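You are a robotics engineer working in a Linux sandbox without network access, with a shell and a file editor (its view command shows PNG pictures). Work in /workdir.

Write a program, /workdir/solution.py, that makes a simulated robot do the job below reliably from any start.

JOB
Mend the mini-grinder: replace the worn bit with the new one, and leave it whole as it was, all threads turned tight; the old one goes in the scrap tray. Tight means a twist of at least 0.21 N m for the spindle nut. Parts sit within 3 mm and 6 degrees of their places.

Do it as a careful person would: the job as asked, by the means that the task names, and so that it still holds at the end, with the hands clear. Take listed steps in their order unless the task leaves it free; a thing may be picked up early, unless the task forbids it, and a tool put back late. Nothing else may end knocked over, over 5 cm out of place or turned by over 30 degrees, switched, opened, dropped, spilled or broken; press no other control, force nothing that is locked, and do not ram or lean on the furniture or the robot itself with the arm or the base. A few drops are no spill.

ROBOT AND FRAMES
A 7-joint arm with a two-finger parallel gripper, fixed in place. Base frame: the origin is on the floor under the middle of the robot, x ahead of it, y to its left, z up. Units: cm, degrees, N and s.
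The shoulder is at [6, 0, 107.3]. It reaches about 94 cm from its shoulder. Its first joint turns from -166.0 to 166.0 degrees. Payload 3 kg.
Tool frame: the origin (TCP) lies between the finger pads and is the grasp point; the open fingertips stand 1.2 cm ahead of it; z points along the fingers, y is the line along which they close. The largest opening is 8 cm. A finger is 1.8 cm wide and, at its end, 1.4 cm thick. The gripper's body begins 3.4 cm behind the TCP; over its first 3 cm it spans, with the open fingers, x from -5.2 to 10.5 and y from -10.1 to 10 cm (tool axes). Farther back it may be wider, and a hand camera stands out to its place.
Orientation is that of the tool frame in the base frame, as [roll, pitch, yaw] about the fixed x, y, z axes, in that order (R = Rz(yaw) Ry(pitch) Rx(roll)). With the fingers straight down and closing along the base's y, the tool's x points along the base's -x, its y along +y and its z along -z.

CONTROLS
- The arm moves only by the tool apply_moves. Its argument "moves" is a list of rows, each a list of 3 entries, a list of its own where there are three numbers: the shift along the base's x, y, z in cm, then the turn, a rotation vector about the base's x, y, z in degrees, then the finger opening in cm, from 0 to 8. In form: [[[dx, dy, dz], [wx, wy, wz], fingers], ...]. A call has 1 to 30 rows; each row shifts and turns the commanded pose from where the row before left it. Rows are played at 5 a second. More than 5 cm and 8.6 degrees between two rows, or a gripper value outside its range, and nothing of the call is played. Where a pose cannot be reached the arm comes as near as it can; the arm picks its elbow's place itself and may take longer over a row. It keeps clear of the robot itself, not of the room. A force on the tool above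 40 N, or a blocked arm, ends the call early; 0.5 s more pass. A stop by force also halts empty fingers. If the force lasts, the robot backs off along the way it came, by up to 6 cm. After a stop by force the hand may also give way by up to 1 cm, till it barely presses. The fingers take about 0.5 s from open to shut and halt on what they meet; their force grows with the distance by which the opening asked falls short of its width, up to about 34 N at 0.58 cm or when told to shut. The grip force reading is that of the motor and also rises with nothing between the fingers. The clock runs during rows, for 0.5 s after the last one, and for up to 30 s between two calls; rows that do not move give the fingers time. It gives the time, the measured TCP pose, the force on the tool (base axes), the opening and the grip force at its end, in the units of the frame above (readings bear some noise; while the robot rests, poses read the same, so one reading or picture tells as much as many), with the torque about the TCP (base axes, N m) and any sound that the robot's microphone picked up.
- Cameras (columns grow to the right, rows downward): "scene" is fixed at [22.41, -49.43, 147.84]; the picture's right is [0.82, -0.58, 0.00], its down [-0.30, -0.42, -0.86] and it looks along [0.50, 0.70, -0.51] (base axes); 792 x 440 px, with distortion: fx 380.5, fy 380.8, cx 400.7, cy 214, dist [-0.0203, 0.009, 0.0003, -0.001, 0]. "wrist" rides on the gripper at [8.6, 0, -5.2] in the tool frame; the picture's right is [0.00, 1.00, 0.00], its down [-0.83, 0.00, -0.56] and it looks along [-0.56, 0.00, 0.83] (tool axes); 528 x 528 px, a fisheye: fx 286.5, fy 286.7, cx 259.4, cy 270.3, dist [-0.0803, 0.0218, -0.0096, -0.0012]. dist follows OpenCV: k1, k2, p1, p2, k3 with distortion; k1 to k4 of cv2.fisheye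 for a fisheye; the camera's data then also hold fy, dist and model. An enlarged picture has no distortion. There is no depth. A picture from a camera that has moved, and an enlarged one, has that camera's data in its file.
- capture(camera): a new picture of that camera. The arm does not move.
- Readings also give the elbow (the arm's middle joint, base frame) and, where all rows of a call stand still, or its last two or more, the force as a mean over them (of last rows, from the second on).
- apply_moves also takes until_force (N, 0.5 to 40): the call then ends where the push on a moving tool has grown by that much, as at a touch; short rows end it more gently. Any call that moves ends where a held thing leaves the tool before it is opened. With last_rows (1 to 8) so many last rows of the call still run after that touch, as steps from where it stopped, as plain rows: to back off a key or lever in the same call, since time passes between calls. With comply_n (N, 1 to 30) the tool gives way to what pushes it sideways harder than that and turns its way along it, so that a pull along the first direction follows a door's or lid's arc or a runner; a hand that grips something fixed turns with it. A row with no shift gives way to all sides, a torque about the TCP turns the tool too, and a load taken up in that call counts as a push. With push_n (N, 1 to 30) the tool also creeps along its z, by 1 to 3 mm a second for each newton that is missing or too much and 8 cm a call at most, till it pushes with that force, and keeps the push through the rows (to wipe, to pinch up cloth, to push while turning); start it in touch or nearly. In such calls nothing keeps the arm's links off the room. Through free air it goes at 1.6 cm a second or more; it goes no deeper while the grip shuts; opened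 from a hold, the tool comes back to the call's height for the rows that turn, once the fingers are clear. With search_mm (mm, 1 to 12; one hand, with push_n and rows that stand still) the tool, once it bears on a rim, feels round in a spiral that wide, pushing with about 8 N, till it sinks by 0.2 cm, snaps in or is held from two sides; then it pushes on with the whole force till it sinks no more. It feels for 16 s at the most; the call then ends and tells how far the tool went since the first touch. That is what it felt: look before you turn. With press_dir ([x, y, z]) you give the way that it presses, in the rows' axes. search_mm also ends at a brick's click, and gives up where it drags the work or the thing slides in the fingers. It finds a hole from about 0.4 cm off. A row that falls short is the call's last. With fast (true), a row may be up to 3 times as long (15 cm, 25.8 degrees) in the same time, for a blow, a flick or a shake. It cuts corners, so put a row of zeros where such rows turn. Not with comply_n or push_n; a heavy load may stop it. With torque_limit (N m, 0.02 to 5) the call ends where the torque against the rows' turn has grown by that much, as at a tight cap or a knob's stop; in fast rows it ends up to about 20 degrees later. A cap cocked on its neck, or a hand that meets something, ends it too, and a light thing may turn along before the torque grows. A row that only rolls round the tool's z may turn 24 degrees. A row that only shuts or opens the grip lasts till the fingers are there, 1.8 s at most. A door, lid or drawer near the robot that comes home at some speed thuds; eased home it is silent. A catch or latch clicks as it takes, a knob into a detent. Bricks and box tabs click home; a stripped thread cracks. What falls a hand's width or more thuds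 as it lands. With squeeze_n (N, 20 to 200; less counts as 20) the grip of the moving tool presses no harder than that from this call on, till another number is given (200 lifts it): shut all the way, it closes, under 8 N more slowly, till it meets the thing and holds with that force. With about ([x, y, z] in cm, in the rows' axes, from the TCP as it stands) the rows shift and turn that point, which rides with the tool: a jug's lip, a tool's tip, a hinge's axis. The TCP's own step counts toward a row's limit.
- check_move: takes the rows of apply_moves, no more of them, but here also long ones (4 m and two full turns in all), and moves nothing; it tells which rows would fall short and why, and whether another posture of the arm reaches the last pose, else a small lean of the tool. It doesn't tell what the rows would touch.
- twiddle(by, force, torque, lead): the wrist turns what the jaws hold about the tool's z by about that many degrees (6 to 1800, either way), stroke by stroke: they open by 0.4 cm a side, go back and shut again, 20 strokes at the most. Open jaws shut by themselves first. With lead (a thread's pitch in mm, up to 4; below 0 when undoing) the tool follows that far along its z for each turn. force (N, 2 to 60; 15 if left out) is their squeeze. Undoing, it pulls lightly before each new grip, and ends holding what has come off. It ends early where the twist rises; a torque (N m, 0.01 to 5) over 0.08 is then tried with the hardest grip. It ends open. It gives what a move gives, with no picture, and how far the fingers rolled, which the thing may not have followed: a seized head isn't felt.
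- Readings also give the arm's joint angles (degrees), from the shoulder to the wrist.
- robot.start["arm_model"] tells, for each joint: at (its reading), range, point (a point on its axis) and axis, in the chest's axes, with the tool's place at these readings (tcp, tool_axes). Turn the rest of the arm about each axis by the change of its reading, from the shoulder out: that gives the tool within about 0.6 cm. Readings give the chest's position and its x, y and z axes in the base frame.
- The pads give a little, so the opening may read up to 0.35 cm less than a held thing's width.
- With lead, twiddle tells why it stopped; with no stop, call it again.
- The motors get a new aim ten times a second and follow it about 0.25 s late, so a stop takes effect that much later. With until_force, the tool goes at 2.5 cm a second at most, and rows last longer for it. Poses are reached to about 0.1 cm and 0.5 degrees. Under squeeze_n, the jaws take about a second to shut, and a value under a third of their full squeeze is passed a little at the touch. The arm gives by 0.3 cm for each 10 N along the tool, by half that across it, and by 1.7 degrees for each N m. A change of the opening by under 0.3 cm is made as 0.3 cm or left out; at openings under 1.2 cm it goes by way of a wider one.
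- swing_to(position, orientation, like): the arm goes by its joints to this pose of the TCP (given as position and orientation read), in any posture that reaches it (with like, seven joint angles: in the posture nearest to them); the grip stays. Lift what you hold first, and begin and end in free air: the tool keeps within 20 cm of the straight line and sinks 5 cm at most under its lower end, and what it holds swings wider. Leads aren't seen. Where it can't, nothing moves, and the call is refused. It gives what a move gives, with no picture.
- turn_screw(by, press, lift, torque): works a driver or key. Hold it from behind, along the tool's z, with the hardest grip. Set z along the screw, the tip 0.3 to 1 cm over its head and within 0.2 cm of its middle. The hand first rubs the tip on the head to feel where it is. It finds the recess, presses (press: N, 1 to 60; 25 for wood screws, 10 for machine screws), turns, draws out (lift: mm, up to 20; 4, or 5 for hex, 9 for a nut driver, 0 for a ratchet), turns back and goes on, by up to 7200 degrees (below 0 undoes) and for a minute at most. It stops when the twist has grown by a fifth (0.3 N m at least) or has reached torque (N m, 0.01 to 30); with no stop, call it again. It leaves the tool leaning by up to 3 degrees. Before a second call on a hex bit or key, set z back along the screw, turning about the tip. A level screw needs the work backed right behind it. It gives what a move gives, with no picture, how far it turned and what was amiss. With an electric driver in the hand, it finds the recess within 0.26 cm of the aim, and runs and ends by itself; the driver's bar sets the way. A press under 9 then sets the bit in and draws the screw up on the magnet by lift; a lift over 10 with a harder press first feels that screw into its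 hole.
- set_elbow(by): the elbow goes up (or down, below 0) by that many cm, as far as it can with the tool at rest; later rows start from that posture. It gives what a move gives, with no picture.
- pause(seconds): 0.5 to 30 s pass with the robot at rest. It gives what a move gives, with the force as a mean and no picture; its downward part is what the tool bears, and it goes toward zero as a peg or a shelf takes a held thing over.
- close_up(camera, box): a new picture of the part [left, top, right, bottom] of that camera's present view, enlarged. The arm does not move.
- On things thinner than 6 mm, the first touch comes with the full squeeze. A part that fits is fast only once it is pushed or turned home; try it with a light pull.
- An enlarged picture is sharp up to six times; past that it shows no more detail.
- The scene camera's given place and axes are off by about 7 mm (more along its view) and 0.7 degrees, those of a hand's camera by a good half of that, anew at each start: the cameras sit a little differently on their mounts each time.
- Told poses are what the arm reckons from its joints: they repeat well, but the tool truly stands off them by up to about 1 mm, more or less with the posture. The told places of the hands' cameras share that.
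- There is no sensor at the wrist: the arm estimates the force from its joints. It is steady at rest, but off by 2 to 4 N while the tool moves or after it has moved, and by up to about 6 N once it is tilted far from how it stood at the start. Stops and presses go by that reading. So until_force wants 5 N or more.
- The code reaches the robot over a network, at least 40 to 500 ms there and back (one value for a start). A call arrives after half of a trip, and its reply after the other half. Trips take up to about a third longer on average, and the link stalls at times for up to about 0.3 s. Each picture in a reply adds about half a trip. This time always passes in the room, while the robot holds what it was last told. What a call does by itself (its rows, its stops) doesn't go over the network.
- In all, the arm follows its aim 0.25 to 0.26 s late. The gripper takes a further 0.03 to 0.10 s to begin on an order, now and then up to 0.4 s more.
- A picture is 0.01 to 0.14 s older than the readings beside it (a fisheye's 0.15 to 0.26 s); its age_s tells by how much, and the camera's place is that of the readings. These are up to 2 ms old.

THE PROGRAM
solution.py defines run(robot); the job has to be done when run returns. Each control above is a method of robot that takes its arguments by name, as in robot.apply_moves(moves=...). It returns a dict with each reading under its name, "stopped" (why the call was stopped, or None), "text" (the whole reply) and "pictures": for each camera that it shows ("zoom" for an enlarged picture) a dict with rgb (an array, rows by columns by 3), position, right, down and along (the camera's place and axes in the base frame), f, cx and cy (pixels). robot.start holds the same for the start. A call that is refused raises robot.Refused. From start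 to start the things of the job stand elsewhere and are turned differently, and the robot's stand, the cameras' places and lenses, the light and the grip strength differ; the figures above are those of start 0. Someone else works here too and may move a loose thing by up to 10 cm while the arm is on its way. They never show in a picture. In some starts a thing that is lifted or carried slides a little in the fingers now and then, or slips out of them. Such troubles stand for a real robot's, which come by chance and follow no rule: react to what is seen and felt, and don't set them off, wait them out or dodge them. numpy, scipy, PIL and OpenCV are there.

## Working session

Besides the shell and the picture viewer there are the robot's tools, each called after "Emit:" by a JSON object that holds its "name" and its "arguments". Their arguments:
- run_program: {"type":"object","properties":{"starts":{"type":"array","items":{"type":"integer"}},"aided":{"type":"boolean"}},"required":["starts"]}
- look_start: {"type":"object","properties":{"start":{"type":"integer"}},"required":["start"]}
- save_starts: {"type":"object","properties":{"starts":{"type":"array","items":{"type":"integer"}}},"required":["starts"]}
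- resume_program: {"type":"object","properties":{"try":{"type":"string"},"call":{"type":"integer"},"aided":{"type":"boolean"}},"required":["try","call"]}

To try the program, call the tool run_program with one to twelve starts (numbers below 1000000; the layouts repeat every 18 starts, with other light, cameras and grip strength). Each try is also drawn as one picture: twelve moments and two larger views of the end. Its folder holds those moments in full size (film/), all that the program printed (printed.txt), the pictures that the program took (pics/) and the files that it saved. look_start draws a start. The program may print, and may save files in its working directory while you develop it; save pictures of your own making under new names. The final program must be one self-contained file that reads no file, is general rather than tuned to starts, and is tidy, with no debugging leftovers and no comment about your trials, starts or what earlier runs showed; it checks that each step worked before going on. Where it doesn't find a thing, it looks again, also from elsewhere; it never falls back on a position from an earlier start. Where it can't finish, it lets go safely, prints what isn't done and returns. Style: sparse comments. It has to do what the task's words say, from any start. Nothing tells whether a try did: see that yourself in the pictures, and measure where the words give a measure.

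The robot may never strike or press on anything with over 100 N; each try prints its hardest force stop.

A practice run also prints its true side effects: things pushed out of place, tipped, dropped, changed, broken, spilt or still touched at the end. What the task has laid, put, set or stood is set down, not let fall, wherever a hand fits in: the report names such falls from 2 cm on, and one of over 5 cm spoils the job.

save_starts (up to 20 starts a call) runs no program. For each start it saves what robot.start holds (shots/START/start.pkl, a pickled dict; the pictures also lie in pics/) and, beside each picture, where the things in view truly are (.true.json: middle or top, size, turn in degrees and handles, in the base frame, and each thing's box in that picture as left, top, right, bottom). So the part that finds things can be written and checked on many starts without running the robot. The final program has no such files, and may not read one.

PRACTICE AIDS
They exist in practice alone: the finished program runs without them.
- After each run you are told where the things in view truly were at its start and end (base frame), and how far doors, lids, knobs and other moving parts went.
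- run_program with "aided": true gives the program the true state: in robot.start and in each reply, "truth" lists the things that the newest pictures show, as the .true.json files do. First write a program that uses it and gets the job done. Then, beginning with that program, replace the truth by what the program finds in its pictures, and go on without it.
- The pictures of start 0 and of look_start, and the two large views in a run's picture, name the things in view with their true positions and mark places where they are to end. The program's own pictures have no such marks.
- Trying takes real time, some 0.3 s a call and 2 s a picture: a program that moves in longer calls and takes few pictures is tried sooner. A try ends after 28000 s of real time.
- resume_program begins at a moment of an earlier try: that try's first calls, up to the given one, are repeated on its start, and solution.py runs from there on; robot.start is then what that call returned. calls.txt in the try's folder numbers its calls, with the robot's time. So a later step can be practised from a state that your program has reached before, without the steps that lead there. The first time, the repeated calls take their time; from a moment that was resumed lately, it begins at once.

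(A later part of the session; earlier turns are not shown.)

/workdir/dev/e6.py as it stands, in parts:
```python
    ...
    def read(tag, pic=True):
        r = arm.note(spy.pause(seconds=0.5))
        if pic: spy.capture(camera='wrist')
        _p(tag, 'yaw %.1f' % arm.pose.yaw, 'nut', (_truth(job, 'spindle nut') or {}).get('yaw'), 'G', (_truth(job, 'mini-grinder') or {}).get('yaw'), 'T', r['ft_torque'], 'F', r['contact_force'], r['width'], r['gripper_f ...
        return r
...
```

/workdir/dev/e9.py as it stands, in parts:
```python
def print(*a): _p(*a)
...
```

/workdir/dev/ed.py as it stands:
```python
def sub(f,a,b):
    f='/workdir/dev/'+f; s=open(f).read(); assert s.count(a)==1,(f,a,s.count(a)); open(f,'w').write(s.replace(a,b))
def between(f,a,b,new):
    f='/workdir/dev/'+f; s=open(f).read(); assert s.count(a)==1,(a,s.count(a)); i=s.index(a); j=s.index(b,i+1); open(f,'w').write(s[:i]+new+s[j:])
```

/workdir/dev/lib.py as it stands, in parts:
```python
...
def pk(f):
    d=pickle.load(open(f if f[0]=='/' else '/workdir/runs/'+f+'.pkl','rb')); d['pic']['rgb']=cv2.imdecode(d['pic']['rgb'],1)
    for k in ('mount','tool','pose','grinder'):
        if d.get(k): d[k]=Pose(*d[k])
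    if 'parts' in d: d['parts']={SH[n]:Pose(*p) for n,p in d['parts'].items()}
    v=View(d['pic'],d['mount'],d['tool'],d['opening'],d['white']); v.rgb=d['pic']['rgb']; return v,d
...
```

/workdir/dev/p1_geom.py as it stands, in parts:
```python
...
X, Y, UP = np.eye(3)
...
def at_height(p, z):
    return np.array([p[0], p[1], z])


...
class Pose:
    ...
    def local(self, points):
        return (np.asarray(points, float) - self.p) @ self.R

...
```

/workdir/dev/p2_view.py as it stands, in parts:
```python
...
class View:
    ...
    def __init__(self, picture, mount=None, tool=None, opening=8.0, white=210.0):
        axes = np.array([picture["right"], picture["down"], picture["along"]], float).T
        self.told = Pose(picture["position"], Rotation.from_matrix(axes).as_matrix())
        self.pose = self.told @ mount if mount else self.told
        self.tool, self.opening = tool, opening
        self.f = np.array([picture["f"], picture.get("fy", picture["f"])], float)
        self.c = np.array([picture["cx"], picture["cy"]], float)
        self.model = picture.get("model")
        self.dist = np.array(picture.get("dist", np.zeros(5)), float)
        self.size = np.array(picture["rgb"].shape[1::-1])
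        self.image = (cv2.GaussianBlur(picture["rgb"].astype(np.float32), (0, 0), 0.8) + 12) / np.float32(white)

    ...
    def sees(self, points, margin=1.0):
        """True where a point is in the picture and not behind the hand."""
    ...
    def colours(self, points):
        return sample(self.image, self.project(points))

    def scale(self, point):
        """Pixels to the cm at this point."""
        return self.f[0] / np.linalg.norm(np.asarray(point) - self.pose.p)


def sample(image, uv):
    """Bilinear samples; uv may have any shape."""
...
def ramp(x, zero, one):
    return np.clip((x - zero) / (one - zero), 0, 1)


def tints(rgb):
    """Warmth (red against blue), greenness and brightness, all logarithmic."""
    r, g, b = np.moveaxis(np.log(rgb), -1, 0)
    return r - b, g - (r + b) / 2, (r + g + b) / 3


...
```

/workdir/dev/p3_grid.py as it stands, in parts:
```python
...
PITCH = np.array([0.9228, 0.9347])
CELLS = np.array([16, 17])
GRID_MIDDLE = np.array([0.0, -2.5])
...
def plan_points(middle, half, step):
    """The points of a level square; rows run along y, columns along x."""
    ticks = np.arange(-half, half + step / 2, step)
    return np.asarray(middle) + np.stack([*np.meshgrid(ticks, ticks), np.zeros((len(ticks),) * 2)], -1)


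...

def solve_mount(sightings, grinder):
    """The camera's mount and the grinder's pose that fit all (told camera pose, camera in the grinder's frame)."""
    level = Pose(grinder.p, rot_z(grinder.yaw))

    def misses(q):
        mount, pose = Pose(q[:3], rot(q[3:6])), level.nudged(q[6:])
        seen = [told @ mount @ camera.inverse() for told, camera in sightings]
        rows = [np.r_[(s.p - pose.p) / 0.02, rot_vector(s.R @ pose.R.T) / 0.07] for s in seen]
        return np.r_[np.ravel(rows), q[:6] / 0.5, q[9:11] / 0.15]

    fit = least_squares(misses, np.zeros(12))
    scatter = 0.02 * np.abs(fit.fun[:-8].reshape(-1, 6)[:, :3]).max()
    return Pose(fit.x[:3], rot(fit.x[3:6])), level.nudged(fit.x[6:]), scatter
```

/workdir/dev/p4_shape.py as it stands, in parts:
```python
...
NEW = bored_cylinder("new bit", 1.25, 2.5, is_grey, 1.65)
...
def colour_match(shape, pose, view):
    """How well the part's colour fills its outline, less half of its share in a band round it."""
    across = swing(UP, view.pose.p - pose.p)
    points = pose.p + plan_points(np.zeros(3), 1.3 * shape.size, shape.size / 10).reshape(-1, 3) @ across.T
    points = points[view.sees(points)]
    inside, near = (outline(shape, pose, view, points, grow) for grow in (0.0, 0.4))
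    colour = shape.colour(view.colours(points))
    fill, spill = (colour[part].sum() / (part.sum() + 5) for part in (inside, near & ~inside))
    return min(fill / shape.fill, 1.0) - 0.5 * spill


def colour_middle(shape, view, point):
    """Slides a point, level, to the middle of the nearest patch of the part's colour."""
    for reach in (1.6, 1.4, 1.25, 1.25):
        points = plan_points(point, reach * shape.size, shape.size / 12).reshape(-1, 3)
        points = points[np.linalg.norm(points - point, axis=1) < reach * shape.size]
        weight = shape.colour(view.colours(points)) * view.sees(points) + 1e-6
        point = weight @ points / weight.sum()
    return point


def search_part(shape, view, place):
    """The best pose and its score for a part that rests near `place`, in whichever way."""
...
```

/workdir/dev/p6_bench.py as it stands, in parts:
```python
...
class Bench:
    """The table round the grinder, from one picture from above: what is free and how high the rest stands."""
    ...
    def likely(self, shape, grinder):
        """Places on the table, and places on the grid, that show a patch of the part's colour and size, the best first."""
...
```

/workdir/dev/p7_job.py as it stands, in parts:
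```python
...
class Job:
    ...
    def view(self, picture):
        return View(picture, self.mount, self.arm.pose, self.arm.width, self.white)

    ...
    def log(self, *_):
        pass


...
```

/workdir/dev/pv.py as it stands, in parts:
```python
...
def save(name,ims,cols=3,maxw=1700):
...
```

```bash
cd /workdir/dev; python3 - <<'E'
from ed import *
sub('p3_grid.py','''def solve_mount(''','''def mask_grid(view, grinder, step=0.1):
    """Notes in the view where the grid's ribs show, so that a grey thing on it can be told from them."""
    plan = plan_points(np.zeros(3), 12.0, step)
    level = tints(view.colours(grinder(plan)))[2]
    level -= ndimage.gaussian_filter(level, 0.4 / step)
    waves = [np.abs(ndimage.gaussian_filter(level * np.exp(2j * np.pi * plan[..., i] / PITCH[i]), 0.3 / step)) for i in (0, 1)]
    ribbed, inside = np.minimum(*waves), (np.abs(plan[..., :2] - GRID_MIDDLE) - CELLS * PITCH / 2).max(-1)
    usual = np.percentile(ribbed[(inside < -0.5) & view.sees(grinder(plan))].tolist() + [0.01], 60)
    bare = np.float32(np.where(inside < -0.4, ramp(ribbed / usual, 0.2, 0.45), inside < 0.8))
    eye = grinder.local(view.pose.p)

    def backdrop(points):
        ray = grinder.local(points) - eye
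        return sample(bare, ((eye - ray * eye[2] / ray[..., 2:])[..., :2] + 12.0) / step)

    view.backdrop = backdrop


def solve_mount(''')
sub('p2_view.py','''        self.tool, self.opening = tool, opening
''','''        self.tool, self.opening, self.backdrop = tool, opening, None
''')
sub('p2_view.py','''    def scale(self''','''    def shows(self, kind, points):
        """How well the view's colour at these points is of that kind."""
        share = kind(self.colours(points)) * self.sees(points)
        return share * (1 - self.backdrop(points)) if self.backdrop else share

    def scale(self''')
sub('p4_shape.py','''    colour = shape.colour(view.colours(points))
''','''    colour = view.shows(shape.colour, points)
''')
sub('p4_shape.py','''shape.colour(view.colours(points)) * view.sees(points) + 1e-6''','''view.shows(shape.colour, points) + 1e-6''')
E
cat > t19.py <<'E'
from lib import *
import re
ims=[]
for s in (54,56,61):
    run='022_start%d'%s; L=open('/workdir/runs/%s/log.txt'%run).read().split('\n')
    for i,l in enumerate(L):
        if 'TRUE' not in l: continue
        c=int(l.split()[1][1:]); n=[int(re.search(r'#(\d+)',x)[1]) for x in L[i:i+4] if 'search' in x][0]
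        ov,do=pk('%s/look%03d'%(run,c)); lk,_=pk('%s/look%03d'%(run,c+3)); v,d=pk('%s/fit%03d'%(run,n)); G=d['grinder']
        T=np.array([t for t in d['truth'] if t['name']=='new bit'][0]['centre'])
        b=Bench(ov,G,do['parts']); cands=b.likely(NEW,G)[1]
        place=cands[0] if cands else T
        mask_grid(lk,G); mask_grid(v,G)
        mid=colour_middle(NEW,lk,at_height(place,G.p[2])+0.6*NEW.size*UP)
        p,sc=search_part(NEW,v,at_height(mid,G.p[2]))
        print(s,n,[round(float(np.linalg.norm((x-T)[:2])),1) for x in cands[:3]],(mid-T).round(1),(p.p-T).round(2),'tilt %d s %.2f cm %.2f'%(p.tilt,sc,colour_match(NEW,p,v)))
        for w in (ov,v):
            P=plan_points(T,6 if w is ov else 3.5,(6 if w is ov else 3.5)/100); im=np.clip(w.colours(P)*200,0,255); mask_grid(w,G); im[...,1]=im[...,1]*(1-.5*w.backdrop(P)); ims.append(im)
save('m',ims,6,1300)
E
python3 t19.py
```

```text
54 7 [5.9, 1.8, 5.7] [ 6.5  7.3 -0.1] [6.47 7.29 0.07] tilt 0 s 0.00 cm 0.00
54 10 [13.3, 2.0, 5.6] [ 7.2 14.4 -0.1] [ 7.26 14.43  0.07] tilt 0 s 0.00 cm 0.00
54 13 [1.8, 10.3, 6.2] [ 0.3  0.5 -0.2] [0.07 0.08 0.13] tilt 89 s 0.63 cm 0.65
56 7 [10.1, 2.8, 3.5] [-1.7  6.5 -0.1] [-0.08  5.03  0.62] tilt 81 s 0.09 cm 0.10
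56 10 [9.0, 6.9, 9.4] [ 4.7  8.1 -0.1] [4.74 8.13 0.12] tilt 0 s 0.00 cm 0.00
56 13 [3.1, 8.0, 10.3] [ 0.1 -0.  -0.2] [-0.08 -0.03  0.06] tilt 89 s 0.67 cm 0.70
56 19 [11.9, 1.8, 9.0] [10.   0.3 -0.2] [10.03  0.27  0.02] tilt 0 s 0.00 cm 0.00
61 7 [5.2] [ 0.4  5.4 -0.2] [-0.35  4.27  0.97] tilt 87 s 0.49 cm 0.65
61 10 [6.9] [ 2.7  7.9 -0.2] [0.51 5.5  0.58] tilt 83 s 0.09 cm 0.13
```

View /workdir/pics/m.png

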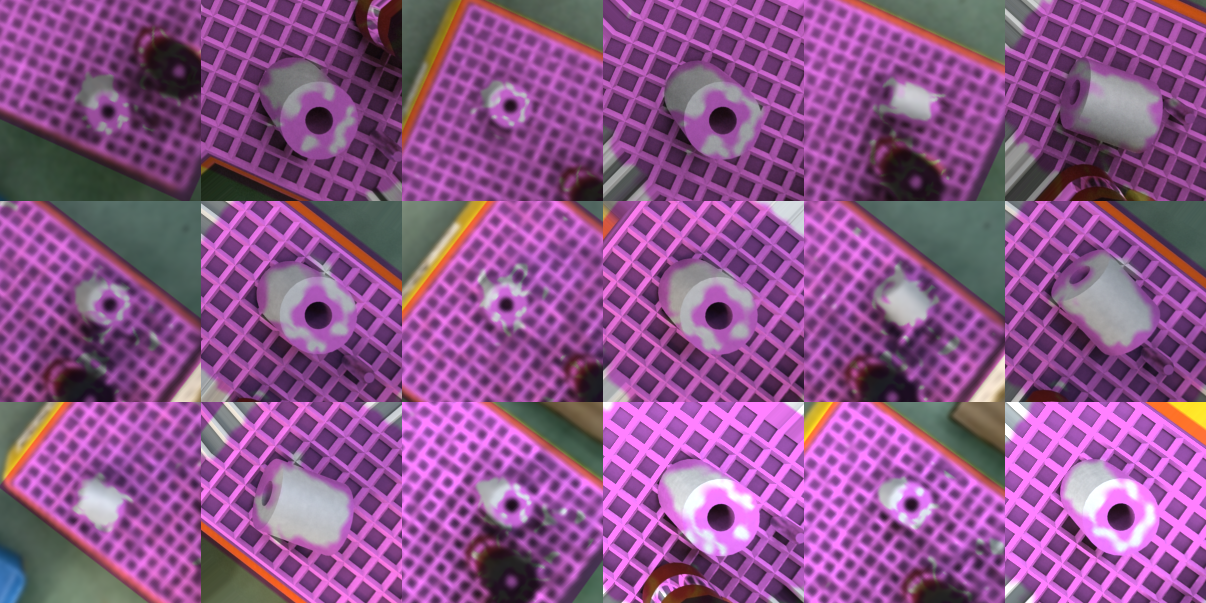

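```bash
cd /workdir/dev; ls; wc -l p*.py; cat build.sh; cat p1_geom.py p2_view.py p3_grid.py
```

```text
base.py
build.sh
calib.pkl
core0.py
dbg.py
drop.py
e1.py
e2.py
e3.py
e4.py
e5.py
e6.py
e7.py
e8.py
e9.py
ed.py
lib.py
mont.py
old
p1_geom.py
p2_view.py
p3_grid.py
p4_shape.py
p5_arm.py
p6_bench.py
p7_job.py
pv.py
s1.py
s2.py
t1.py
t10.py
t11.py
t12.py
t13.py
t14.py
t15.py
t16.py
t17.py
t18.py
t19.py
t2.py
t3.py
t4.py
t5.py
t6.py
t7.py
t8.py
t9.py
tl.py
  104 p1_geom.py
  193 p2_view.py
  152 p3_grid.py
  203 p4_shape.py
  123 p5_arm.py
  176 p6_bench.py
  493 p7_job.py
   23 pv.py
 1467 total
#!/bin/bash
cd /workdir/dev; cat p[0-9]_*.py > ../solution.py
for f in "$@"; do cat $f >> ../solution.py; done
python3 -c "import ast;ast.parse(open('/workdir/solution.py').read())" && wc -l ../solution.py
"""Mends the mini-grinder: hood and nut off, worn bit to the scrap tray, new bit, nut and hood on."""
from collections import namedtuple
from contextlib import suppress

import cv2
import numpy as np
from scipy import ndimage
from scipy.optimize import least_squares
from scipy.spatial.transform import Rotation

X, Y, UP = np.eye(3)


class Trouble(Exception):
    pass


# ---------------------------------------------------------------- geometry

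def rot(vector):
    return Rotation.from_rotvec(vector, degrees=True).as_matrix()


def rot_z(angle):
    return rot([0.0, 0.0, angle])


def rot_vector(matrix):
    return Rotation.from_matrix(matrix).as_rotvec(degrees=True)


def unit(v):
    return v / (np.linalg.norm(v, axis=-1, keepdims=True) + 1e-12)


def flat(v):
    return np.array([v[0], v[1], 0.0])


def at_height(p, z):
    return np.array([p[0], p[1], z])


def bearing(v):
    return np.degrees(np.arctan2(v[1], v[0]))


def toward(angle):
    return rot_z(angle)[:, 0]


def wrap(angle, period=360.0):
    return (angle + period / 2) % period - period / 2


def angle_between(a, b):
    return np.degrees(np.arccos(np.clip(unit(a) @ unit(b), -1, 1)))


def swing(a, b):
    """The least rotation that takes direction a to direction b."""
    return rot(unit(np.cross(a, b)) * angle_between(a, b))


def lattice(*axes):
    return np.stack(np.meshgrid(*axes, indexing="ij"), -1).reshape(-1, len(axes)).astype(float)


class Pose:
    def __init__(self, p, R=None):
        self.p = np.array(p, float)
        self.R = np.eye(3) if R is None else np.array(R, float)

    def __call__(self, points):
        return np.asarray(points, float) @ self.R.T + self.p

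    def __matmul__(self, other):
        return Pose(self(other.p), self.R @ other.R)

    def local(self, points):
        return (np.asarray(points, float) - self.p) @ self.R

    def inverse(self):
        return Pose(-self.p @ self.R, self.R.T)

    def shifted(self, by):
        return Pose(self.p + by, self.R)

    def nudged(self, q):
        return Pose(self.p + q[:3], rot(q[3:6]) @ self.R)

    @property
    def yaw(self):
        return bearing(self.R[:, 0])

    @property
    def axis(self):
        return self.R[:, 2]

    @property
    def tilt(self):
        return angle_between(self.axis, UP)


# ---------------------------------------------------------------- pictures

class View:
    """A picture with its camera; `mount` is how the camera truly sits against its told place."""

    def __init__(self, picture, mount=None, tool=None, opening=8.0, white=210.0):
        axes = np.array([picture["right"], picture["down"], picture["along"]], float).T
        self.told = Pose(picture["position"], Rotation.from_matrix(axes).as_matrix())
        self.pose = self.told @ mount if mount else self.told
        self.tool, self.opening, self.backdrop = tool, opening, None
        self.f = np.array([picture["f"], picture.get("fy", picture["f"])], float)
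        self.c = np.array([picture["cx"], picture["cy"]], float)
        self.model = picture.get("model")
        self.dist = np.array(picture.get("dist", np.zeros(5)), float)
        self.size = np.array(picture["rgb"].shape[1::-1])
        self.image = (cv2.GaussianBlur(picture["rgb"].astype(np.float32), (0, 0), 0.8) + 12) / np.float32(white)

    def project(self, points, pose=None):
        c = (pose or self.pose).local(points)
        k = self.dist
        if self.model == "fisheye":
            r = np.hypot(c[..., 0], c[..., 1]) + 1e-9
            t = np.minimum(np.arctan2(r, c[..., 2]), 1.25)
            xy = c[..., :2] * (t * np.polyval([*k[::-1], 1], t * t) / r)[..., None]
        else:
            xy = c[..., :2] / np.maximum(c[..., 2:], 1e-3)
            r2 = np.minimum((xy ** 2).sum(-1, keepdims=True), 2.0)
            xy = xy * (1 + k[0] * r2 + k[1] * r2 * r2)
        return xy * self.f + self.c

    def inside(self, uv, margin=1.0):
        ok = ((uv >= margin) & (uv <= self.size - 1 - margin)).all(-1)
        if self.model == "fisheye":
            ok &= np.linalg.norm((uv - self.c) / self.f, axis=-1) < 0.96
        return ok

    def sees(self, points, margin=1.0):
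        """True where a point is in the picture and not behind the hand."""
        points = np.asarray(points, float)
        ok = self.inside(self.project(points), margin)
        if self.tool is not None:
            eye, there = self.tool.local(self.pose.p), self.tool.local(points)
            ray = there - eye
            ok &= ray[..., 2] > -0.27 * ray[..., 0]
            for finger in fingers(self.opening):
                ok &= ~finger.blocks(eye, there)
        return ok

    def colours(self, points):
        return sample(self.image, self.project(points))

    def shows(self, kind, points):
        """How well the view's colour at these points is of that kind."""
        share = kind(self.colours(points)) * self.sees(points)
        return share * (1 - self.backdrop(points)) if self.backdrop else share

    def scale(self, point):
        """Pixels to the cm at this point."""
        return self.f[0] / np.linalg.norm(np.asarray(point) - self.pose.p)


def sample(image, uv):
    """Bilinear samples; uv may have any shape."""
    count = uv[..., 0].size
    maps = np.zeros((-(-count // 1024) * 1024 or 1024, 2), np.float32)
    maps[:count] = uv.reshape(-1, 2)
    out = cv2.remap(image, maps.reshape(-1, 1024, 2), None, cv2.INTER_LINEAR, borderMode=cv2.BORDER_REPLICATE)
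    return out.reshape(len(maps), -1)[:count].reshape(uv.shape[:-1] + image.shape[2:])


def image_normals(view, points, tangents, outward=None, pose=None):
    uv = view.project(points, pose)
    t = unit(view.project(points + 0.01 * tangents, pose) - uv)
    n = np.stack([-t[..., 1], t[..., 0]], -1)
    if outward is not None:
        side = ((view.project(points + 0.01 * outward, pose) - uv) * n).sum(-1, keepdims=True)
        n = n * np.where(side < 0, -1, 1)
    return uv, n


def slopes(image, uv, normals, reach):
    """The image's slope along each normal, from -reach to reach pixels, as a share of its brightness there."""
    steps = np.arange(-reach - 1, reach + 2)
    line = uv[:, None] + steps[:, None] * normals[:, None]
    side = (normals[:, ::-1] * [1, -1])[:, None]
    values = sum(sample(image, line + s * side) for s in (-2, 0, 2)) / 3
    return (values[:, 2:] - values[:, :-2]) / (2 * values.mean((1, 2), keepdims=True))


def peaks(strength, pull=0.5):
    """Offset and height of the best peak of each row, nearer ones preferred."""
    reach = strength.shape[1] // 2
    left, mid, right = strength[:, :-2], strength[:, 1:-1], strength[:, 2:]
    steps = np.arange(1 - reach, reach)
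    worth = np.where((mid >= left) & (mid > right), mid, 0) * (1 - pull * np.abs(steps) / reach)
    rows, best = np.arange(len(mid)), worth.argmax(1)
    a, b, c = left[rows, best], mid[rows, best], right[rows, best]
    fine = np.clip(0.5 * (a - c) / np.minimum(a - 2 * b + c, -1e-9), -0.5, 0.5)
    return steps[best] + fine, np.where(worth[rows, best] > 0, b, 0)


class Convex:
    """A convex prism: a polygon (anticlockwise) between two heights."""

    def __init__(self, polygon, low, high):
        polygon = np.array(polygon, float)
        d = unit(np.roll(polygon, -1, 0) - polygon)
        sides = np.c_[d[:, 1], -d[:, 0], np.zeros(len(d))]
        self.polygon, self.low, self.high = polygon, low, high
        self.corners = np.vstack([np.c_[polygon, np.full(len(polygon), z)] for z in (low, high)])
        self.normals = np.vstack([sides, UP, -UP])
        self.offsets = np.r_[(sides[:, :2] * polygon).sum(1), high, -low]

    def holds(self, points, grow=0.0):
        return (points @ self.normals.T < self.offsets + grow).all(-1)

    def blocks(self, eye, points, reach=1.0, shrink=0.0):
        gap = self.offsets - shrink - self.normals @ eye
        rate = (points - eye) @ self.normals.T
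        t = gap / np.where(np.abs(rate) < 1e-9, 1e-9, rate)
        enter = np.where(rate <= -1e-9, t, 0).max(-1)
        return enter < np.where(rate > -1e-9, t, reach).min(-1).clip(max=reach)


def block(x0, x1, y0, y1, z0, z1):
    return Convex([(x0, y0), (x1, y0), (x1, y1), (x0, y1)], z0, z1)


def fingers(opening):
    """Both fingers in the tool frame, a little too large."""
    w = opening / 2 - 0.08
    spans = ((w, w + 1.65, -1.3, 1.3), (w + 0.5, w + 3.0, -3.6, -0.6))
    return [block(-1.15, 1.05, *sorted((s * a, s * b)), z0, z1) for a, b, z0, z1 in spans for s in (1, -1)]


# ---------------------------------------------------------------- colours, against the white of the grinder's grid

def ramp(x, zero, one):
    return np.clip((x - zero) / (one - zero), 0, 1)


def tints(rgb):
    """Warmth (red against blue), greenness and brightness, all logarithmic."""
    r, g, b = np.moveaxis(np.log(rgb), -1, 0)
    return r - b, g - (r + b) / 2, (r + g + b) / 3


def is_red(rgb):
    warm, green, _ = tints(rgb)
    return ramp(warm, 0.5, 0.9) * ramp(green, -0.1, -0.2)


def is_rust(rgb):
    warm, green, _ = tints(rgb)
    hue = green / np.maximum(warm, 0.1)
    return ramp(warm, 0.55, 0.8) * ramp(hue, -0.12, -0.04) * ramp(hue, 0.28, 0.22)


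def is_yellow(rgb):
    warm, green, _ = tints(rgb)
    return ramp(warm, 0.5, 0.8) * ramp(green, 0.15, 0.3)


def is_wood(rgb):
    warm, green, _ = tints(rgb)
    return ramp(warm, 0.1, 0.2) * ramp(green, -0.18, -0.1) * ramp(warm / 2 - green, 0.0, 0.06)


def is_blue(rgb):
    warm, green, _ = tints(rgb)
    return ramp(warm, -0.5, -0.8) * ramp(green, -0.1, 0.0)


def is_table(rgb):
    warm, green, _ = tints(rgb)
    return ramp(green, 0.05, 0.09) * ramp(warm, -0.65, -0.5) * ramp(warm / 2 - green, 0.0, -0.06)


def is_grey(rgb):
    warm, green, level = tints(rgb)
    return ramp(np.abs(green), 0.11, 0.06) * ramp(np.abs(warm), 0.4, 0.25) * ramp(level, -2.2, -1.8)


def is_white(rgb):
    warm, _, level = tints(rgb)
    return is_grey(rgb) * ramp(warm, 0.32, 0.18) * ramp(level, -1.4, -0.5)


def is_black(rgb):
    warm, green, level = tints(rgb)
    return ramp(level + 3 * np.maximum(np.abs(green) - 0.04, 0), -1.0, -1.3) * ramp(np.abs(warm), 1.0, 0.7)


# ---------------------------------------------------------------- the grinder's grid

PITCH = np.array([0.9228, 0.9347])
CELLS = np.array([16, 17])
GRID_MIDDLE = np.array([0.0, -2.5])
RIB = 0.29


def crossings(extra=0):
    """Where the ribs cross, in the grinder's frame."""
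    index = lattice(*(np.arange(-extra, n + extra + 1) for n in CELLS))
    return np.c_[(index - CELLS / 2) * PITCH + GRID_MIDDLE, np.zeros(len(index))]


def rib_edges(view, camera, reach):
    """Measures each cell's two top edges that face away from the camera (given in the grinder's frame)."""
    cells = crossings().reshape(*CELLS + 1, 3)[:-1, :-1].reshape(-1, 3) + np.r_[PITCH / 2, 0]
    slant = np.tile((camera.p - cells) * [1, 1, 0] / camera.p[2], (2, 1))
    out = np.repeat(np.eye(3)[:2], len(cells), 0) * np.where(slant < 0, -1, 1)
    along = np.cross(UP, out)
    points = np.tile(cells, (2, 1)) + out * np.r_[PITCH - RIB, 0] / 2
    points -= along * np.clip((slant * along).sum(1, keepdims=True) * 0.12, -0.15, 0.15)
    uv, normals = image_normals(view, points, along, out, camera)
    offset, height = peaks(slopes(view.image, uv, normals, reach).mean(2))
    seen = (np.abs(slant).max(1) < 1.7) & view.sees((view.pose @ camera.inverse())(points), reach + 3)
    rib = sample(view.image, uv + normals * (offset[:, None] + 2))
    good = seen & (height > 0.04) & (np.ptp(np.log(rib), axis=1) < 0.5)
    return points[good], (uv + normals * offset[:, None])[good], normals[good]


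def fit_grid(view, grinder, spans=(0.3, 0.2, 0.12)):
    """The camera's pose in the grinder's frame, and how many rib edges agree with it."""
    camera, agree = grinder.inverse() @ view.pose, 0
    scale = view.scale(grinder.p)
    for span in spans:
        points, uv, normals = rib_edges(view, camera, max(2, round(span * scale)))
        if len(points) < 40:
            return camera, 0

        def misses(q):
            return ((view.project(points, camera @ Pose(q[:3], rot(q[3:]))) - uv) * normals).sum(1)

        fit = least_squares(misses, np.zeros(6), loss="cauchy", f_scale=0.3 + span * scale / 10, max_nfev=25)
        camera, agree = camera @ Pose(fit.x[:3], rot(fit.x[3:])), int((np.abs(fit.fun) < 0.8).sum())
    return camera, agree


def plan_points(middle, half, step):
    """The points of a level square; rows run along y, columns along x."""
    ticks = np.arange(-half, half + step / 2, step)
    return np.asarray(middle) + np.stack([*np.meshgrid(ticks, ticks), np.zeros((len(ticks),) * 2)], -1)


def grid_template(yaw, step):
    local = plan_points(np.zeros(3), 7.0, step)[..., :2] @ rot_z(yaw)[:2, :2]
    waves = np.cos(2 * np.pi * local / PITCH.mean()).sum(-1)
    return (waves * (np.abs(local) < 5.0).all(-1)).astype(np.float32)


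def match_grid(view, middle, half, step=0.2):
    """The score, a crossing of ribs and the turn (but for quarters) of the grid's pattern on the level of `middle`."""
    points = plan_points(middle, half, step)
    grey = tints(view.colours(points))[2]
    grey -= cv2.GaussianBlur(grey, (0, 0), 0.5 / step)
    grey *= view.inside(view.project(points)) / np.sqrt(cv2.GaussianBlur(grey * grey, (0, 0), 0.7 / step) + 0.003)

    def match(yaw):
        template = grid_template(yaw, step)
        _, score, _, (col, row) = cv2.minMaxLoc(cv2.matchTemplate(grey.astype(np.float32), template, cv2.TM_CCORR))
        edge = len(template) // 2
        return score / (template ** 2).sum(), points[row + edge, col + edge], yaw

    return max((match(yaw) for yaw in np.arange(0, 90, 1.5)), key=lambda m: m[0])


def grid_white(view, grinder):
    points = grinder(crossings(-4))
    colour = view.colours(points)
    return np.median(colour[np.argsort(np.ptp(np.log(colour), axis=1))[:len(colour) // 2]], 0)


def count_cells(view, grinder, expected=None, extra=8):
    """Shifts a pose that fits the grid's pattern by whole cells till its outline fits too, or gives None."""
    points = grinder(crossings(extra))
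    colour = view.colours(points) / grid_white(view, grinder)
    outside = np.maximum.reduce([kind(colour) for kind in (is_table, is_yellow, is_blue)])
    hollow = tints(view.colours(points))[2] - tints(view.colours(grinder(crossings(extra) + np.r_[PITCH / 2, 0])))[2]
    ribbed = ndimage.maximum_filter(hollow.reshape(CELLS + 2 * extra + 1), 3).ravel()
    vote = (view.sees(points) * (is_grey(colour) * ramp(ribbed, 0.05, 0.15) - 2 * outside)).reshape(CELLS + 2 * extra + 1)
    sums = np.lib.stride_tricks.sliding_window_view(vote, CELLS + 1).sum((2, 3))
    shifts, sums = lattice(*[np.arange(-extra, extra + 1)] * 2, [0]), sums.ravel()
    places = grinder(shifts * np.r_[PITCH, 0])
    if expected is not None:
        sums = sums + 8 * (np.linalg.norm((places - expected)[:, :2], axis=1) < 0.3)
    second, best = np.argsort(sums)[-2:]
    return Pose(places[best], grinder.R) if sums[best] > sums[second] + 4 and np.abs(shifts[best]).max() < extra else None


def find_grid(view, middle, yaw=None, expected=None):
    """The grinder's pose from one picture, or None. Without an expected yaw, the hood tells front from back."""
    score, centre, turn = match_grid(view, middle, 24.0)
    if score < 0.25:
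        return None
    if yaw is None:
        around = plan_points(centre + 4 * UP, 12.0, 0.3).reshape(-1, 3)
        yaw = bearing(is_red(view.colours(around)) @ (around - centre)) - 90
    R = rot_z(yaw + wrap(turn - yaw, 90))
    camera, agree = fit_grid(view, Pose(centre - R @ np.r_[GRID_MIDDLE, 0], R) @ Pose(np.r_[CELLS % 2 * PITCH / 2, 0]))
    return count_cells(view, view.pose @ camera.inverse(), expected) if agree >= 80 else None


def spot_grinder(view, near, yaw, levels=(0, -1, 1), expected=None):
    for level in levels:
        found = find_grid(view, near + level * UP, yaw, expected)
        if found and found.tilt < 3:
            return found
    return None


def mask_grid(view, grinder, step=0.1):
    """Notes in the view where the grid's ribs show, so that a grey thing on it can be told from them."""
    plan = plan_points(np.zeros(3), 12.0, step)
    level = tints(view.colours(grinder(plan)))[2]
    level -= ndimage.gaussian_filter(level, 0.4 / step)
    waves = [np.abs(ndimage.gaussian_filter(level * np.exp(2j * np.pi * plan[..., i] / PITCH[i]), 0.3 / step)) for i in (0, 1)]
    ribbed, inside = np.minimum(*waves), (np.abs(plan[..., :2] - GRID_MIDDLE) - CELLS * PITCH / 2).max(-1)
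    usual = np.percentile(ribbed[(inside < -0.5) & view.sees(grinder(plan))].tolist() + [0.01], 60)
    bare = np.float32(np.where(inside < -0.4, ramp(ribbed / usual, 0.2, 0.45), inside < 0.8))
    eye = grinder.local(view.pose.p)

    def backdrop(points):
        ray = grinder.local(points) - eye
        return sample(bare, ((eye - ray * eye[2] / ray[..., 2:])[..., :2] + 12.0) / step)

    view.backdrop = backdrop


def solve_mount(sightings, grinder):
    """The camera's mount and the grinder's pose that fit all (told camera pose, camera in the grinder's frame)."""
    level = Pose(grinder.p, rot_z(grinder.yaw))

    def misses(q):
        mount, pose = Pose(q[:3], rot(q[3:6])), level.nudged(q[6:])
        seen = [told @ mount @ camera.inverse() for told, camera in sightings]
        rows = [np.r_[(s.p - pose.p) / 0.02, rot_vector(s.R @ pose.R.T) / 0.07] for s in seen]
        return np.r_[np.ravel(rows), q[:6] / 0.5, q[9:11] / 0.15]

    fit = least_squares(misses, np.zeros(12))
    scatter = 0.02 * np.abs(fit.fun[:-8].reshape(-1, 6)[:, :3]).max()
    return Pose(fit.x[:3], rot(fit.x[3:6])), level.nudged(fit.x[6:]), scatter
```

```bash
cd /workdir/dev; cat p4_shape.py p5_arm.py
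```

```text
# ---------------------------------------------------------------- the parts' shapes

def ring(radius, count=48, middle=(0.0, 0.0)):
    a = np.arange(count) * 2 * np.pi / count
    return np.c_[np.cos(a), np.sin(a)] * radius + middle


def line_edges(a, b, face, other, spacing, smooth=False):
    """Rows of point, tangent, the two faces' normals and whether only an outline shows the edge."""
    a, b = np.array(a, float), np.array(b, float)
    count = max(1, round(np.linalg.norm(b - a) / spacing))
    return [np.r_[a + (b - a) * (i + 0.5) / count, unit(b - a), face, other, smooth] for i in range(count)]


def prism_edges(solid, spacing):
    rows, corners = [], solid.polygon
    for i, (a, b) in enumerate(zip(corners, np.roll(corners, -1, 0))):
        side, before = solid.normals[i], solid.normals[(i - 1) % len(corners)]
        rows += line_edges([*a, solid.high], [*b, solid.high], UP, side, spacing)
        rows += line_edges([*a, solid.low], [*b, solid.low], -UP, side, spacing)
        rows += line_edges([*a, solid.low], [*a, solid.high], side, before, spacing, side @ before > 0.8)
    return rows


# The fingers close on the point along `across`; None means anywhere square to the part's axis.
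Grip = namedtuple("Grip", "point across width cost")


class Shape:
    """A part: its solids, edges and colour, the ways it can rest, its seat on the grinder and its grips."""

    def __init__(self, name, solids, edges, colour, rests, seat, grips):
        self.name, self.solids, self.edges, self.colour = name, solids, np.array(edges), colour
        self.rests, self.seat, self.grips = rests, Pose(seat), grips
        self.round, self.fill = len(solids) == 1, 0.6 if colour is is_rust else 0.95
        self.corners = np.vstack([solid.corners for solid in solids])
        self.size = np.linalg.norm(self.corners, axis=1).max()

    def shown(self, pose, view):
        """Points, tangents and outward directions of the edges that the view shows, in the part's frame."""
        point, tangent, face, other, smooth = np.split(self.edges, [3, 6, 9, 12], axis=1)
        eye = pose.local(view.pose.p)
        ray = unit(eye - point)
        front, behind = (ray * face).sum(1) > 0, (ray * other).sum(1) > 0
        keep = np.where(smooth[:, 0] > 0, front ^ behind, front | behind)
        keep[keep] = view.sees(pose(point[keep]), 4)
        for solid in self.solids:
            keep[keep] = ~solid.blocks(eye, point[keep], shrink=0.02)
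        return point[keep], tangent[keep], np.where(front[:, None], other, face)[keep]

    def coloured(self, pose, view):
        """How fully the part's colour shows where the part should be."""
        points = pose(np.vstack([s.corners.mean(0) + k * (s.corners - s.corners.mean(0)) for s in self.solids for k in (0.6, 0.85)]))
        points = np.vstack([points[view.sees(points)], pose.p])
        return min(self.colour(view.colours(points)).mean() / self.fill, 1.0)

    def covers(self, pose, eye, points, grow=0.0):
        """True where the part stands between the eye and a point."""
        eye, points = pose.local(eye), pose.local(points)
        return np.any([solid.blocks(eye, points, shrink=-grow) for solid in self.solids], 0)

    def touches(self, pose, points):
        points = pose.local(points)
        return any(solid.holds(points, 0.1).any() for solid in self.solids)

    def resting(self, R, place):
        return Pose(place - UP * (self.corners @ R.T)[:, 2].min(), R)

    def lowest(self, pose):
        return pose(self.corners)[:, 2].min()

    def unrest(self, R):
        """By how many degrees the part would tip if it were let go like this."""
        return 0.0 if self.round else np.degrees(np.arccos(min(1.0, max(rest[2] @ R[2] for rest in self.rests))))

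    def upright(self, pose):
        """A round part looks the same either way up and turned by any angle."""
        return Pose(pose.p, swing(UP, pose.axis * (1 if pose.axis[2] > 0 else -1))) if self.round else pose


def bored_cylinder(name, radius, height, colour, seat, bore=0.43):
    solid = Convex(ring(radius), -height / 2, height / 2)
    edges = prism_edges(solid, 0.2)
    for x, y in ring(1.0, 20):
        edges += [np.r_[bore * x, bore * y, s * height / 2, -y, x, 0, s * UP, -x, -y, 0, 0] for s in (1, -1)]
    rests = [np.eye(3)] + [rot(tilt * toward(a)) for tilt in (30, 90) for a in range(0, 360 if tilt < 90 else 180, 20)]
    grips = [Grip(np.zeros(3), None, 2 * radius, 0), Grip(np.zeros(3), UP, height, 70)]
    return Shape(name, [solid], edges, colour, rests, seat * UP, grips)


def hood_shape(w=3.79, d=2.53, h=2.43, wall=0.3, tab=(0.69, 1.4, 1.65), ear=(4.35, 1.02, 0.68, 1.55)):
    """Its origin is in the middle of the shell; the open side faces -y."""
    shell = block(-w, w, -d, d, -h, h)
    walls = [block(-w, wall - w, -d, d, -h, h), block(w - wall, w, -d, d, -h, h),
             block(-w, w, d - wall, d, -h, h), block(-w, w, -d, d, h - wall, h)]
    handle = block(-tab[0], tab[0], -tab[1], tab[1], h - 0.2, h + tab[2])
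    ears = [Convex(ring(ear[2], 20, (s * ear[0], ear[1])), -h, ear[3] - h) for s in (1, -1)]
    edges = [e for e in prism_edges(shell, 0.25) if e[1] > 0.01 - d or e[2] > 0.01 - h]
    edges += [e for solid in (handle, *ears) for e in prism_edges(solid, 0.4)]
    front = [0, -1, 0]
    edges += line_edges([wall - w, -d, h - wall], [w - wall, -d, h - wall], front, -UP, 0.4)
    for s in (1, -1):
        edges += line_edges([s * (w - wall), -d, -h], [s * (w - wall), -d, h - wall], front, [-s, 0, 0], 0.4)
    falls = [a * X for a in (0, 90, -90, 124, -124, 180)] + [a * Y for a in (111, 152, -111, -152)]
    rests = [rot_z(a) @ rot(fall) for fall in falls for a in range(0, 360, 15)]
    grips = [Grip((h + up) * UP, across, width, cost + up) for up in (0.6, 1.15)
             for across, width, cost in ((X, 2 * tab[0], 0), (Y, 2 * tab[1], 5))]
    grips += [Grip(np.array([s * (w - wall / 2), 0, z]), Y, 2 * d, 15) for s in (1, -1) for z in (-1.2, 0.8)]
    grips += [Grip(np.array([s * (w - wall / 2), y, z]), X, wall, 20) for s in (1, -1) for y, z in ((-1.4, -1.3), (0.5, -1.7))]
    return Shape("splash hood", [*walls, handle, *ears], edges, is_red, rests, [0, 0.75, h + 0.06], grips)


HOOD = hood_shape()
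NUT = bored_cylinder("spindle nut", 1.375, 1.41, is_black, 3.6)
WORN = bored_cylinder("worn bit", 1.25, 2.5, is_rust, 1.65)
NEW = bored_cylinder("new bit", 1.25, 2.5, is_grey, 1.65)
BODY = block(-8.2, 8.2, -11.4, 6.5, -7.5, 0.0)


# ---------------------------------------------------------------- finding a part in a picture

def edge_evidence(shape, pose, view, reach):
    points, tangents, outward = shape.shown(pose, view)
    uv, normals = image_normals(view, pose(points), tangents @ pose.R.T, outward @ pose.R.T)
    slope = slopes(view.image, uv, normals, reach)
    grey = slope.mean(-1, keepdims=True)
    steep = np.linalg.norm(grey + 2.5 * (slope - grey), axis=-1)
    inner = uv[:, None] + (np.arange(-reach, reach + 1) - 3.0)[:, None] * normals[:, None]
    offset, height = peaks(steep * (0.15 + 0.85 * shape.colour(sample(view.image, inner))))
    return points, uv + normals * offset[:, None], normals, ramp(height, 0.008, 0.05)


def fit_part(shape, pose, view, give, frame=np.eye(3), spans=(0.3, 0.15, 0.08, 0.04)):
    """Pulls the part's edges onto those in the view; `give` is how freely it may shift and turn in `frame`."""
    q, give = np.zeros(6), np.array(give, float)

    def posed(q):
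        return pose.nudged(np.r_[frame @ q[:3], frame @ q[3:]])

    for span in spans:
        reach = max(3, round(span * view.scale(pose.p)))
        points, uv, normals, weight = edge_evidence(shape, posed(q), view, reach)
        if len(points) < 20:
            return pose, 0.0

        def misses(q):
            return ((view.project(posed(q)(points)) - uv) * normals).sum(1)

        for _ in range(4):
            miss = misses(q)
            slope = np.array([misses(q + 1e-4 * e) - miss for e in np.eye(6)]).T / 1e-4
            w = weight / (1 + (miss / (0.25 * reach)) ** 2) ** 2
            q = q - np.linalg.solve(slope.T * w @ slope + np.diag(give ** -2), slope.T * w @ miss + q / give ** 2)
    return posed(q), float(np.mean(weight * (np.abs(misses(q)) < 0.7 + 0.02 * view.scale(pose.p))))


def outline(shape, pose, view, points, grow=0.0):
    return shape.covers(pose, view.pose.p, 2 * points - view.pose.p, grow)


def colour_match(shape, pose, view):
    """How well the part's colour fills its outline, less half of its share in a band round it."""
    across = swing(UP, view.pose.p - pose.p)
    points = pose.p + plan_points(np.zeros(3), 1.3 * shape.size, shape.size / 10).reshape(-1, 3) @ across.T
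    points = points[view.sees(points)]
    inside, near = (outline(shape, pose, view, points, grow) for grow in (0.0, 0.4))
    colour = view.shows(shape.colour, points)
    fill, spill = (colour[part].sum() / (part.sum() + 5) for part in (inside, near & ~inside))
    return min(fill / shape.fill, 1.0) - 0.5 * spill


def colour_middle(shape, view, point):
    """Slides a point, level, to the middle of the nearest patch of the part's colour."""
    for reach in (1.6, 1.4, 1.25, 1.25):
        points = plan_points(point, reach * shape.size, shape.size / 12).reshape(-1, 3)
        points = points[np.linalg.norm(points - point, axis=1) < reach * shape.size]
        weight = view.shows(shape.colour, points) + 1e-6
        point = weight @ points / weight.sum()
    return point


def search_part(shape, view, place):
    """The best pose and its score for a part that rests near `place`, in whichever way."""
    middle = colour_middle(shape, view, shape.resting(np.eye(3), place).p)
    ray = (middle - view.pose.p) / (middle - view.pose.p)[2]
    poses = [shape.resting(R, place) for R in shape.rests]
    poses = [Pose(middle + ray * (p.p[2] - middle[2]), p.R) for p in poses]
    if not shape.round:
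        points = plan_points(middle, 1.5 * shape.size, 0.5).reshape(-1, 3)
        poses = [p.shifted(middle - points[outline(shape, p, view, points)].mean(0)) for p in poses]
        poses = sorted(poses, key=lambda p: -colour_match(shape, p, view))[:10]

    def ranked(poses, give, spans):
        fits = [fit_part(shape, pose, view, give, spans=spans) for pose in poses]
        return sorted(((p, score * colour_match(shape, p, view)) for p, score in fits), key=lambda f: -f[1])

    poses += [p.shifted(ray * up + np.r_[step, 0]) for p in poses if p.tilt < 1 for step in ring(0.4, 4) for up in (0, 1)]
    poses += [p.shifted(ray * 0.5 + np.r_[step, 0]) for p in poses if p.tilt > 80 for step in ring(0.4, 3)]
    rough = ranked(poses, [1, 1, 0.1, 1, 1, 5], (0.6, 0.35, 0.2))
    pose, score = ranked([p for p, _ in rough[:8]], [1, 1, 1, 15, 15, 15], (0.3, 0.3, 0.15, 0.08, 0.04))[0]
    return shape.upright(pose), score


# ---------------------------------------------------------------- the arm

SHOULDER = np.array([6.0, 0.0, 107.3])
DOWN = np.diag([1.0, -1.0, -1.0])
LEANS = np.arange(-30.0, 51.0, 5.0)


def hand(heading, lean=0.0, side=0.0):
    """The tool's axes, fingers down and camera toward `heading`; a positive lean raises the camera."""
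    return Rotation.from_euler("ZYX", np.transpose([heading, -lean, side]), degrees=True).as_matrix() @ DOWN


def pitch_in_hand(shape, axis):
    """The lean at which a part stands upright, from its axis in the tool frame."""
    pitch = np.degrees(np.arctan2(axis[..., 0], -axis[..., 2])) * (np.abs(axis[..., 1]) < 0.7)
    return wrap(pitch, 180) if shape.round else pitch


def squared(held, grip):
    """A part's pose in the tool frame once the fingers have centred it and turned it square to their pads."""
    across = held.axis if grip.across is None else held.R @ grip.across
    R = swing(across, across * ([1, 0, 1] if grip.across is None else Y)) @ held.R
    return Pose(held(grip.point) * [1, 0, 1] - R @ grip.point, R)


def azimuth(p):
    return bearing(p - SHOULDER)


def roll_and_lean(tool):
    """The heading counted from the arm's own direction (the wrist cannot pass 45), and the lean as a vector."""
    lean = rot_vector(swing(-UP, tool.axis))
    return (bearing(rot(-lean) @ tool.R[:, 0]) - azimuth(tool.p) - 45) % 360 + 45, lean


def spare_reach(tool):
    flange = tool.p - 20.7 * tool.axis - SHOULDER
    along = flange @ tool.axis
    return 71.9 - np.hypot(along, np.linalg.norm(flange - along * tool.axis) - 8.8)


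def drawn_in(tool, spare=2.0):
    while spare_reach(tool) < spare:
        tool = tool.shifted(-0.5 * toward(azimuth(tool.p)))
    return tool


class Arm:
    def __init__(self, robot):
        self.robot, self.opening = robot, 8.0
        self.note(robot.start)

    def note(self, reply):
        self.pose = Pose(reply["position"], Rotation.from_euler("xyz", reply["orientation"], degrees=True).as_matrix())
        self.width, self.joints, self.settled = reply["width"], reply["joint angles"], False
        return reply

    def settle(self):
        if not self.settled:
            self.note(self.robot.pause(seconds=0.5))
            self.settled = True

    def path(self, start, end, step):
        (roll0, lean0), (roll1, lean1) = roll_and_lean(start), roll_and_lean(end)
        roll0 += 360 * round((180 - self.joints[6] - roll0) / 360)
        first, last = roll0 + azimuth(start.p), roll1 + azimuth(end.p)
        turn = np.hypot(last - first, np.linalg.norm(lean1 - lean0))
        count = int(max(np.linalg.norm(end.p - start.p) / step, turn / 7)) + 1
        return [Pose(start.p + t * (end.p - start.p), rot(lean0 + t * (lean1 - lean0)) @ hand(first + t * (last - first)))
                for t in np.linspace(0, 1, count + 1)]

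    def play(self, poses, **options):
        """Moves through the poses; gives the reason for a stop, if there was one."""
        rows = [[(b.p - a.p).tolist(), rot_vector(b.R @ a.R.T).tolist(), self.opening] for a, b in zip(poses, poses[1:])]
        for first in range(0, len(rows), 30):
            stopped = self.note(self.robot.apply_moves(moves=rows[first:first + 30], **options))["stopped"]
            if stopped:
                return stopped
        return None

    def go(self, target, step=4.0, **options):
        stopped = self.play(self.path(self.pose, target, step), **options)
        if stopped:
            raise Trouble(f"a move was stopped: {stopped}")
        if np.linalg.norm(self.pose.p - target.p) > 0.6 or np.linalg.norm(rot_vector(self.pose.R @ target.R.T)) > 3:
            raise Trouble("a move fell short")

    def unwind(self):
        """Brings the elbow back over the shoulder where the arm has wound itself up."""
        if abs(self.joints[2]) > 70:
            like = [azimuth(self.pose.p), 0, 0, 125, 0, 55, 180 - roll_and_lean(self.pose)[0]]
            angles = Rotation.from_matrix(self.pose.R).as_euler("xyz", degrees=True)
            with suppress(self.robot.Refused):
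                self.note(self.robot.swing_to(position=self.pose.p.tolist(), orientation=angles.tolist(), like=like))

    def rise(self, by, step=1.5):
        self.play([self.pose.shifted(UP * by * t) for t in np.linspace(0, 1, int(by / step) + 2)])

    def lower(self, z, force=6.0, step=0.25):
        """Goes straight down to that height or till a touch."""
        drop = self.pose.p[2] - z
        rows = np.linspace(0, drop, int(abs(drop) / step) + 2)
        return self.play([self.pose.shifted(-UP * d) for d in rows], until_force=force)

    def set_fingers(self, opening):
        self.opening = float(np.clip(opening, 0, 8))
        self.play([self.pose] * 4)

    def feel_for_hole(self):
        self.play([self.pose] * 3, push_n=8, search_mm=3, press_dir=[0, 0, -1])

    def twist(self, by, torque):
        """Grips, turns about the upright and lets go; True if that torque was met."""
        opening = self.opening
        self.set_fingers(0)
        stopped = self.play([Pose(self.pose.p, rot_z(a) @ self.pose.R) for a in np.linspace(0, by, 31)], torque_limit=torque)
        self.set_fingers(opening)
        return "torque" in (stopped or "")

    def twiddle(self, **arguments):
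        return self.note(self.robot.twiddle(**arguments))["stopped"] or ""
```

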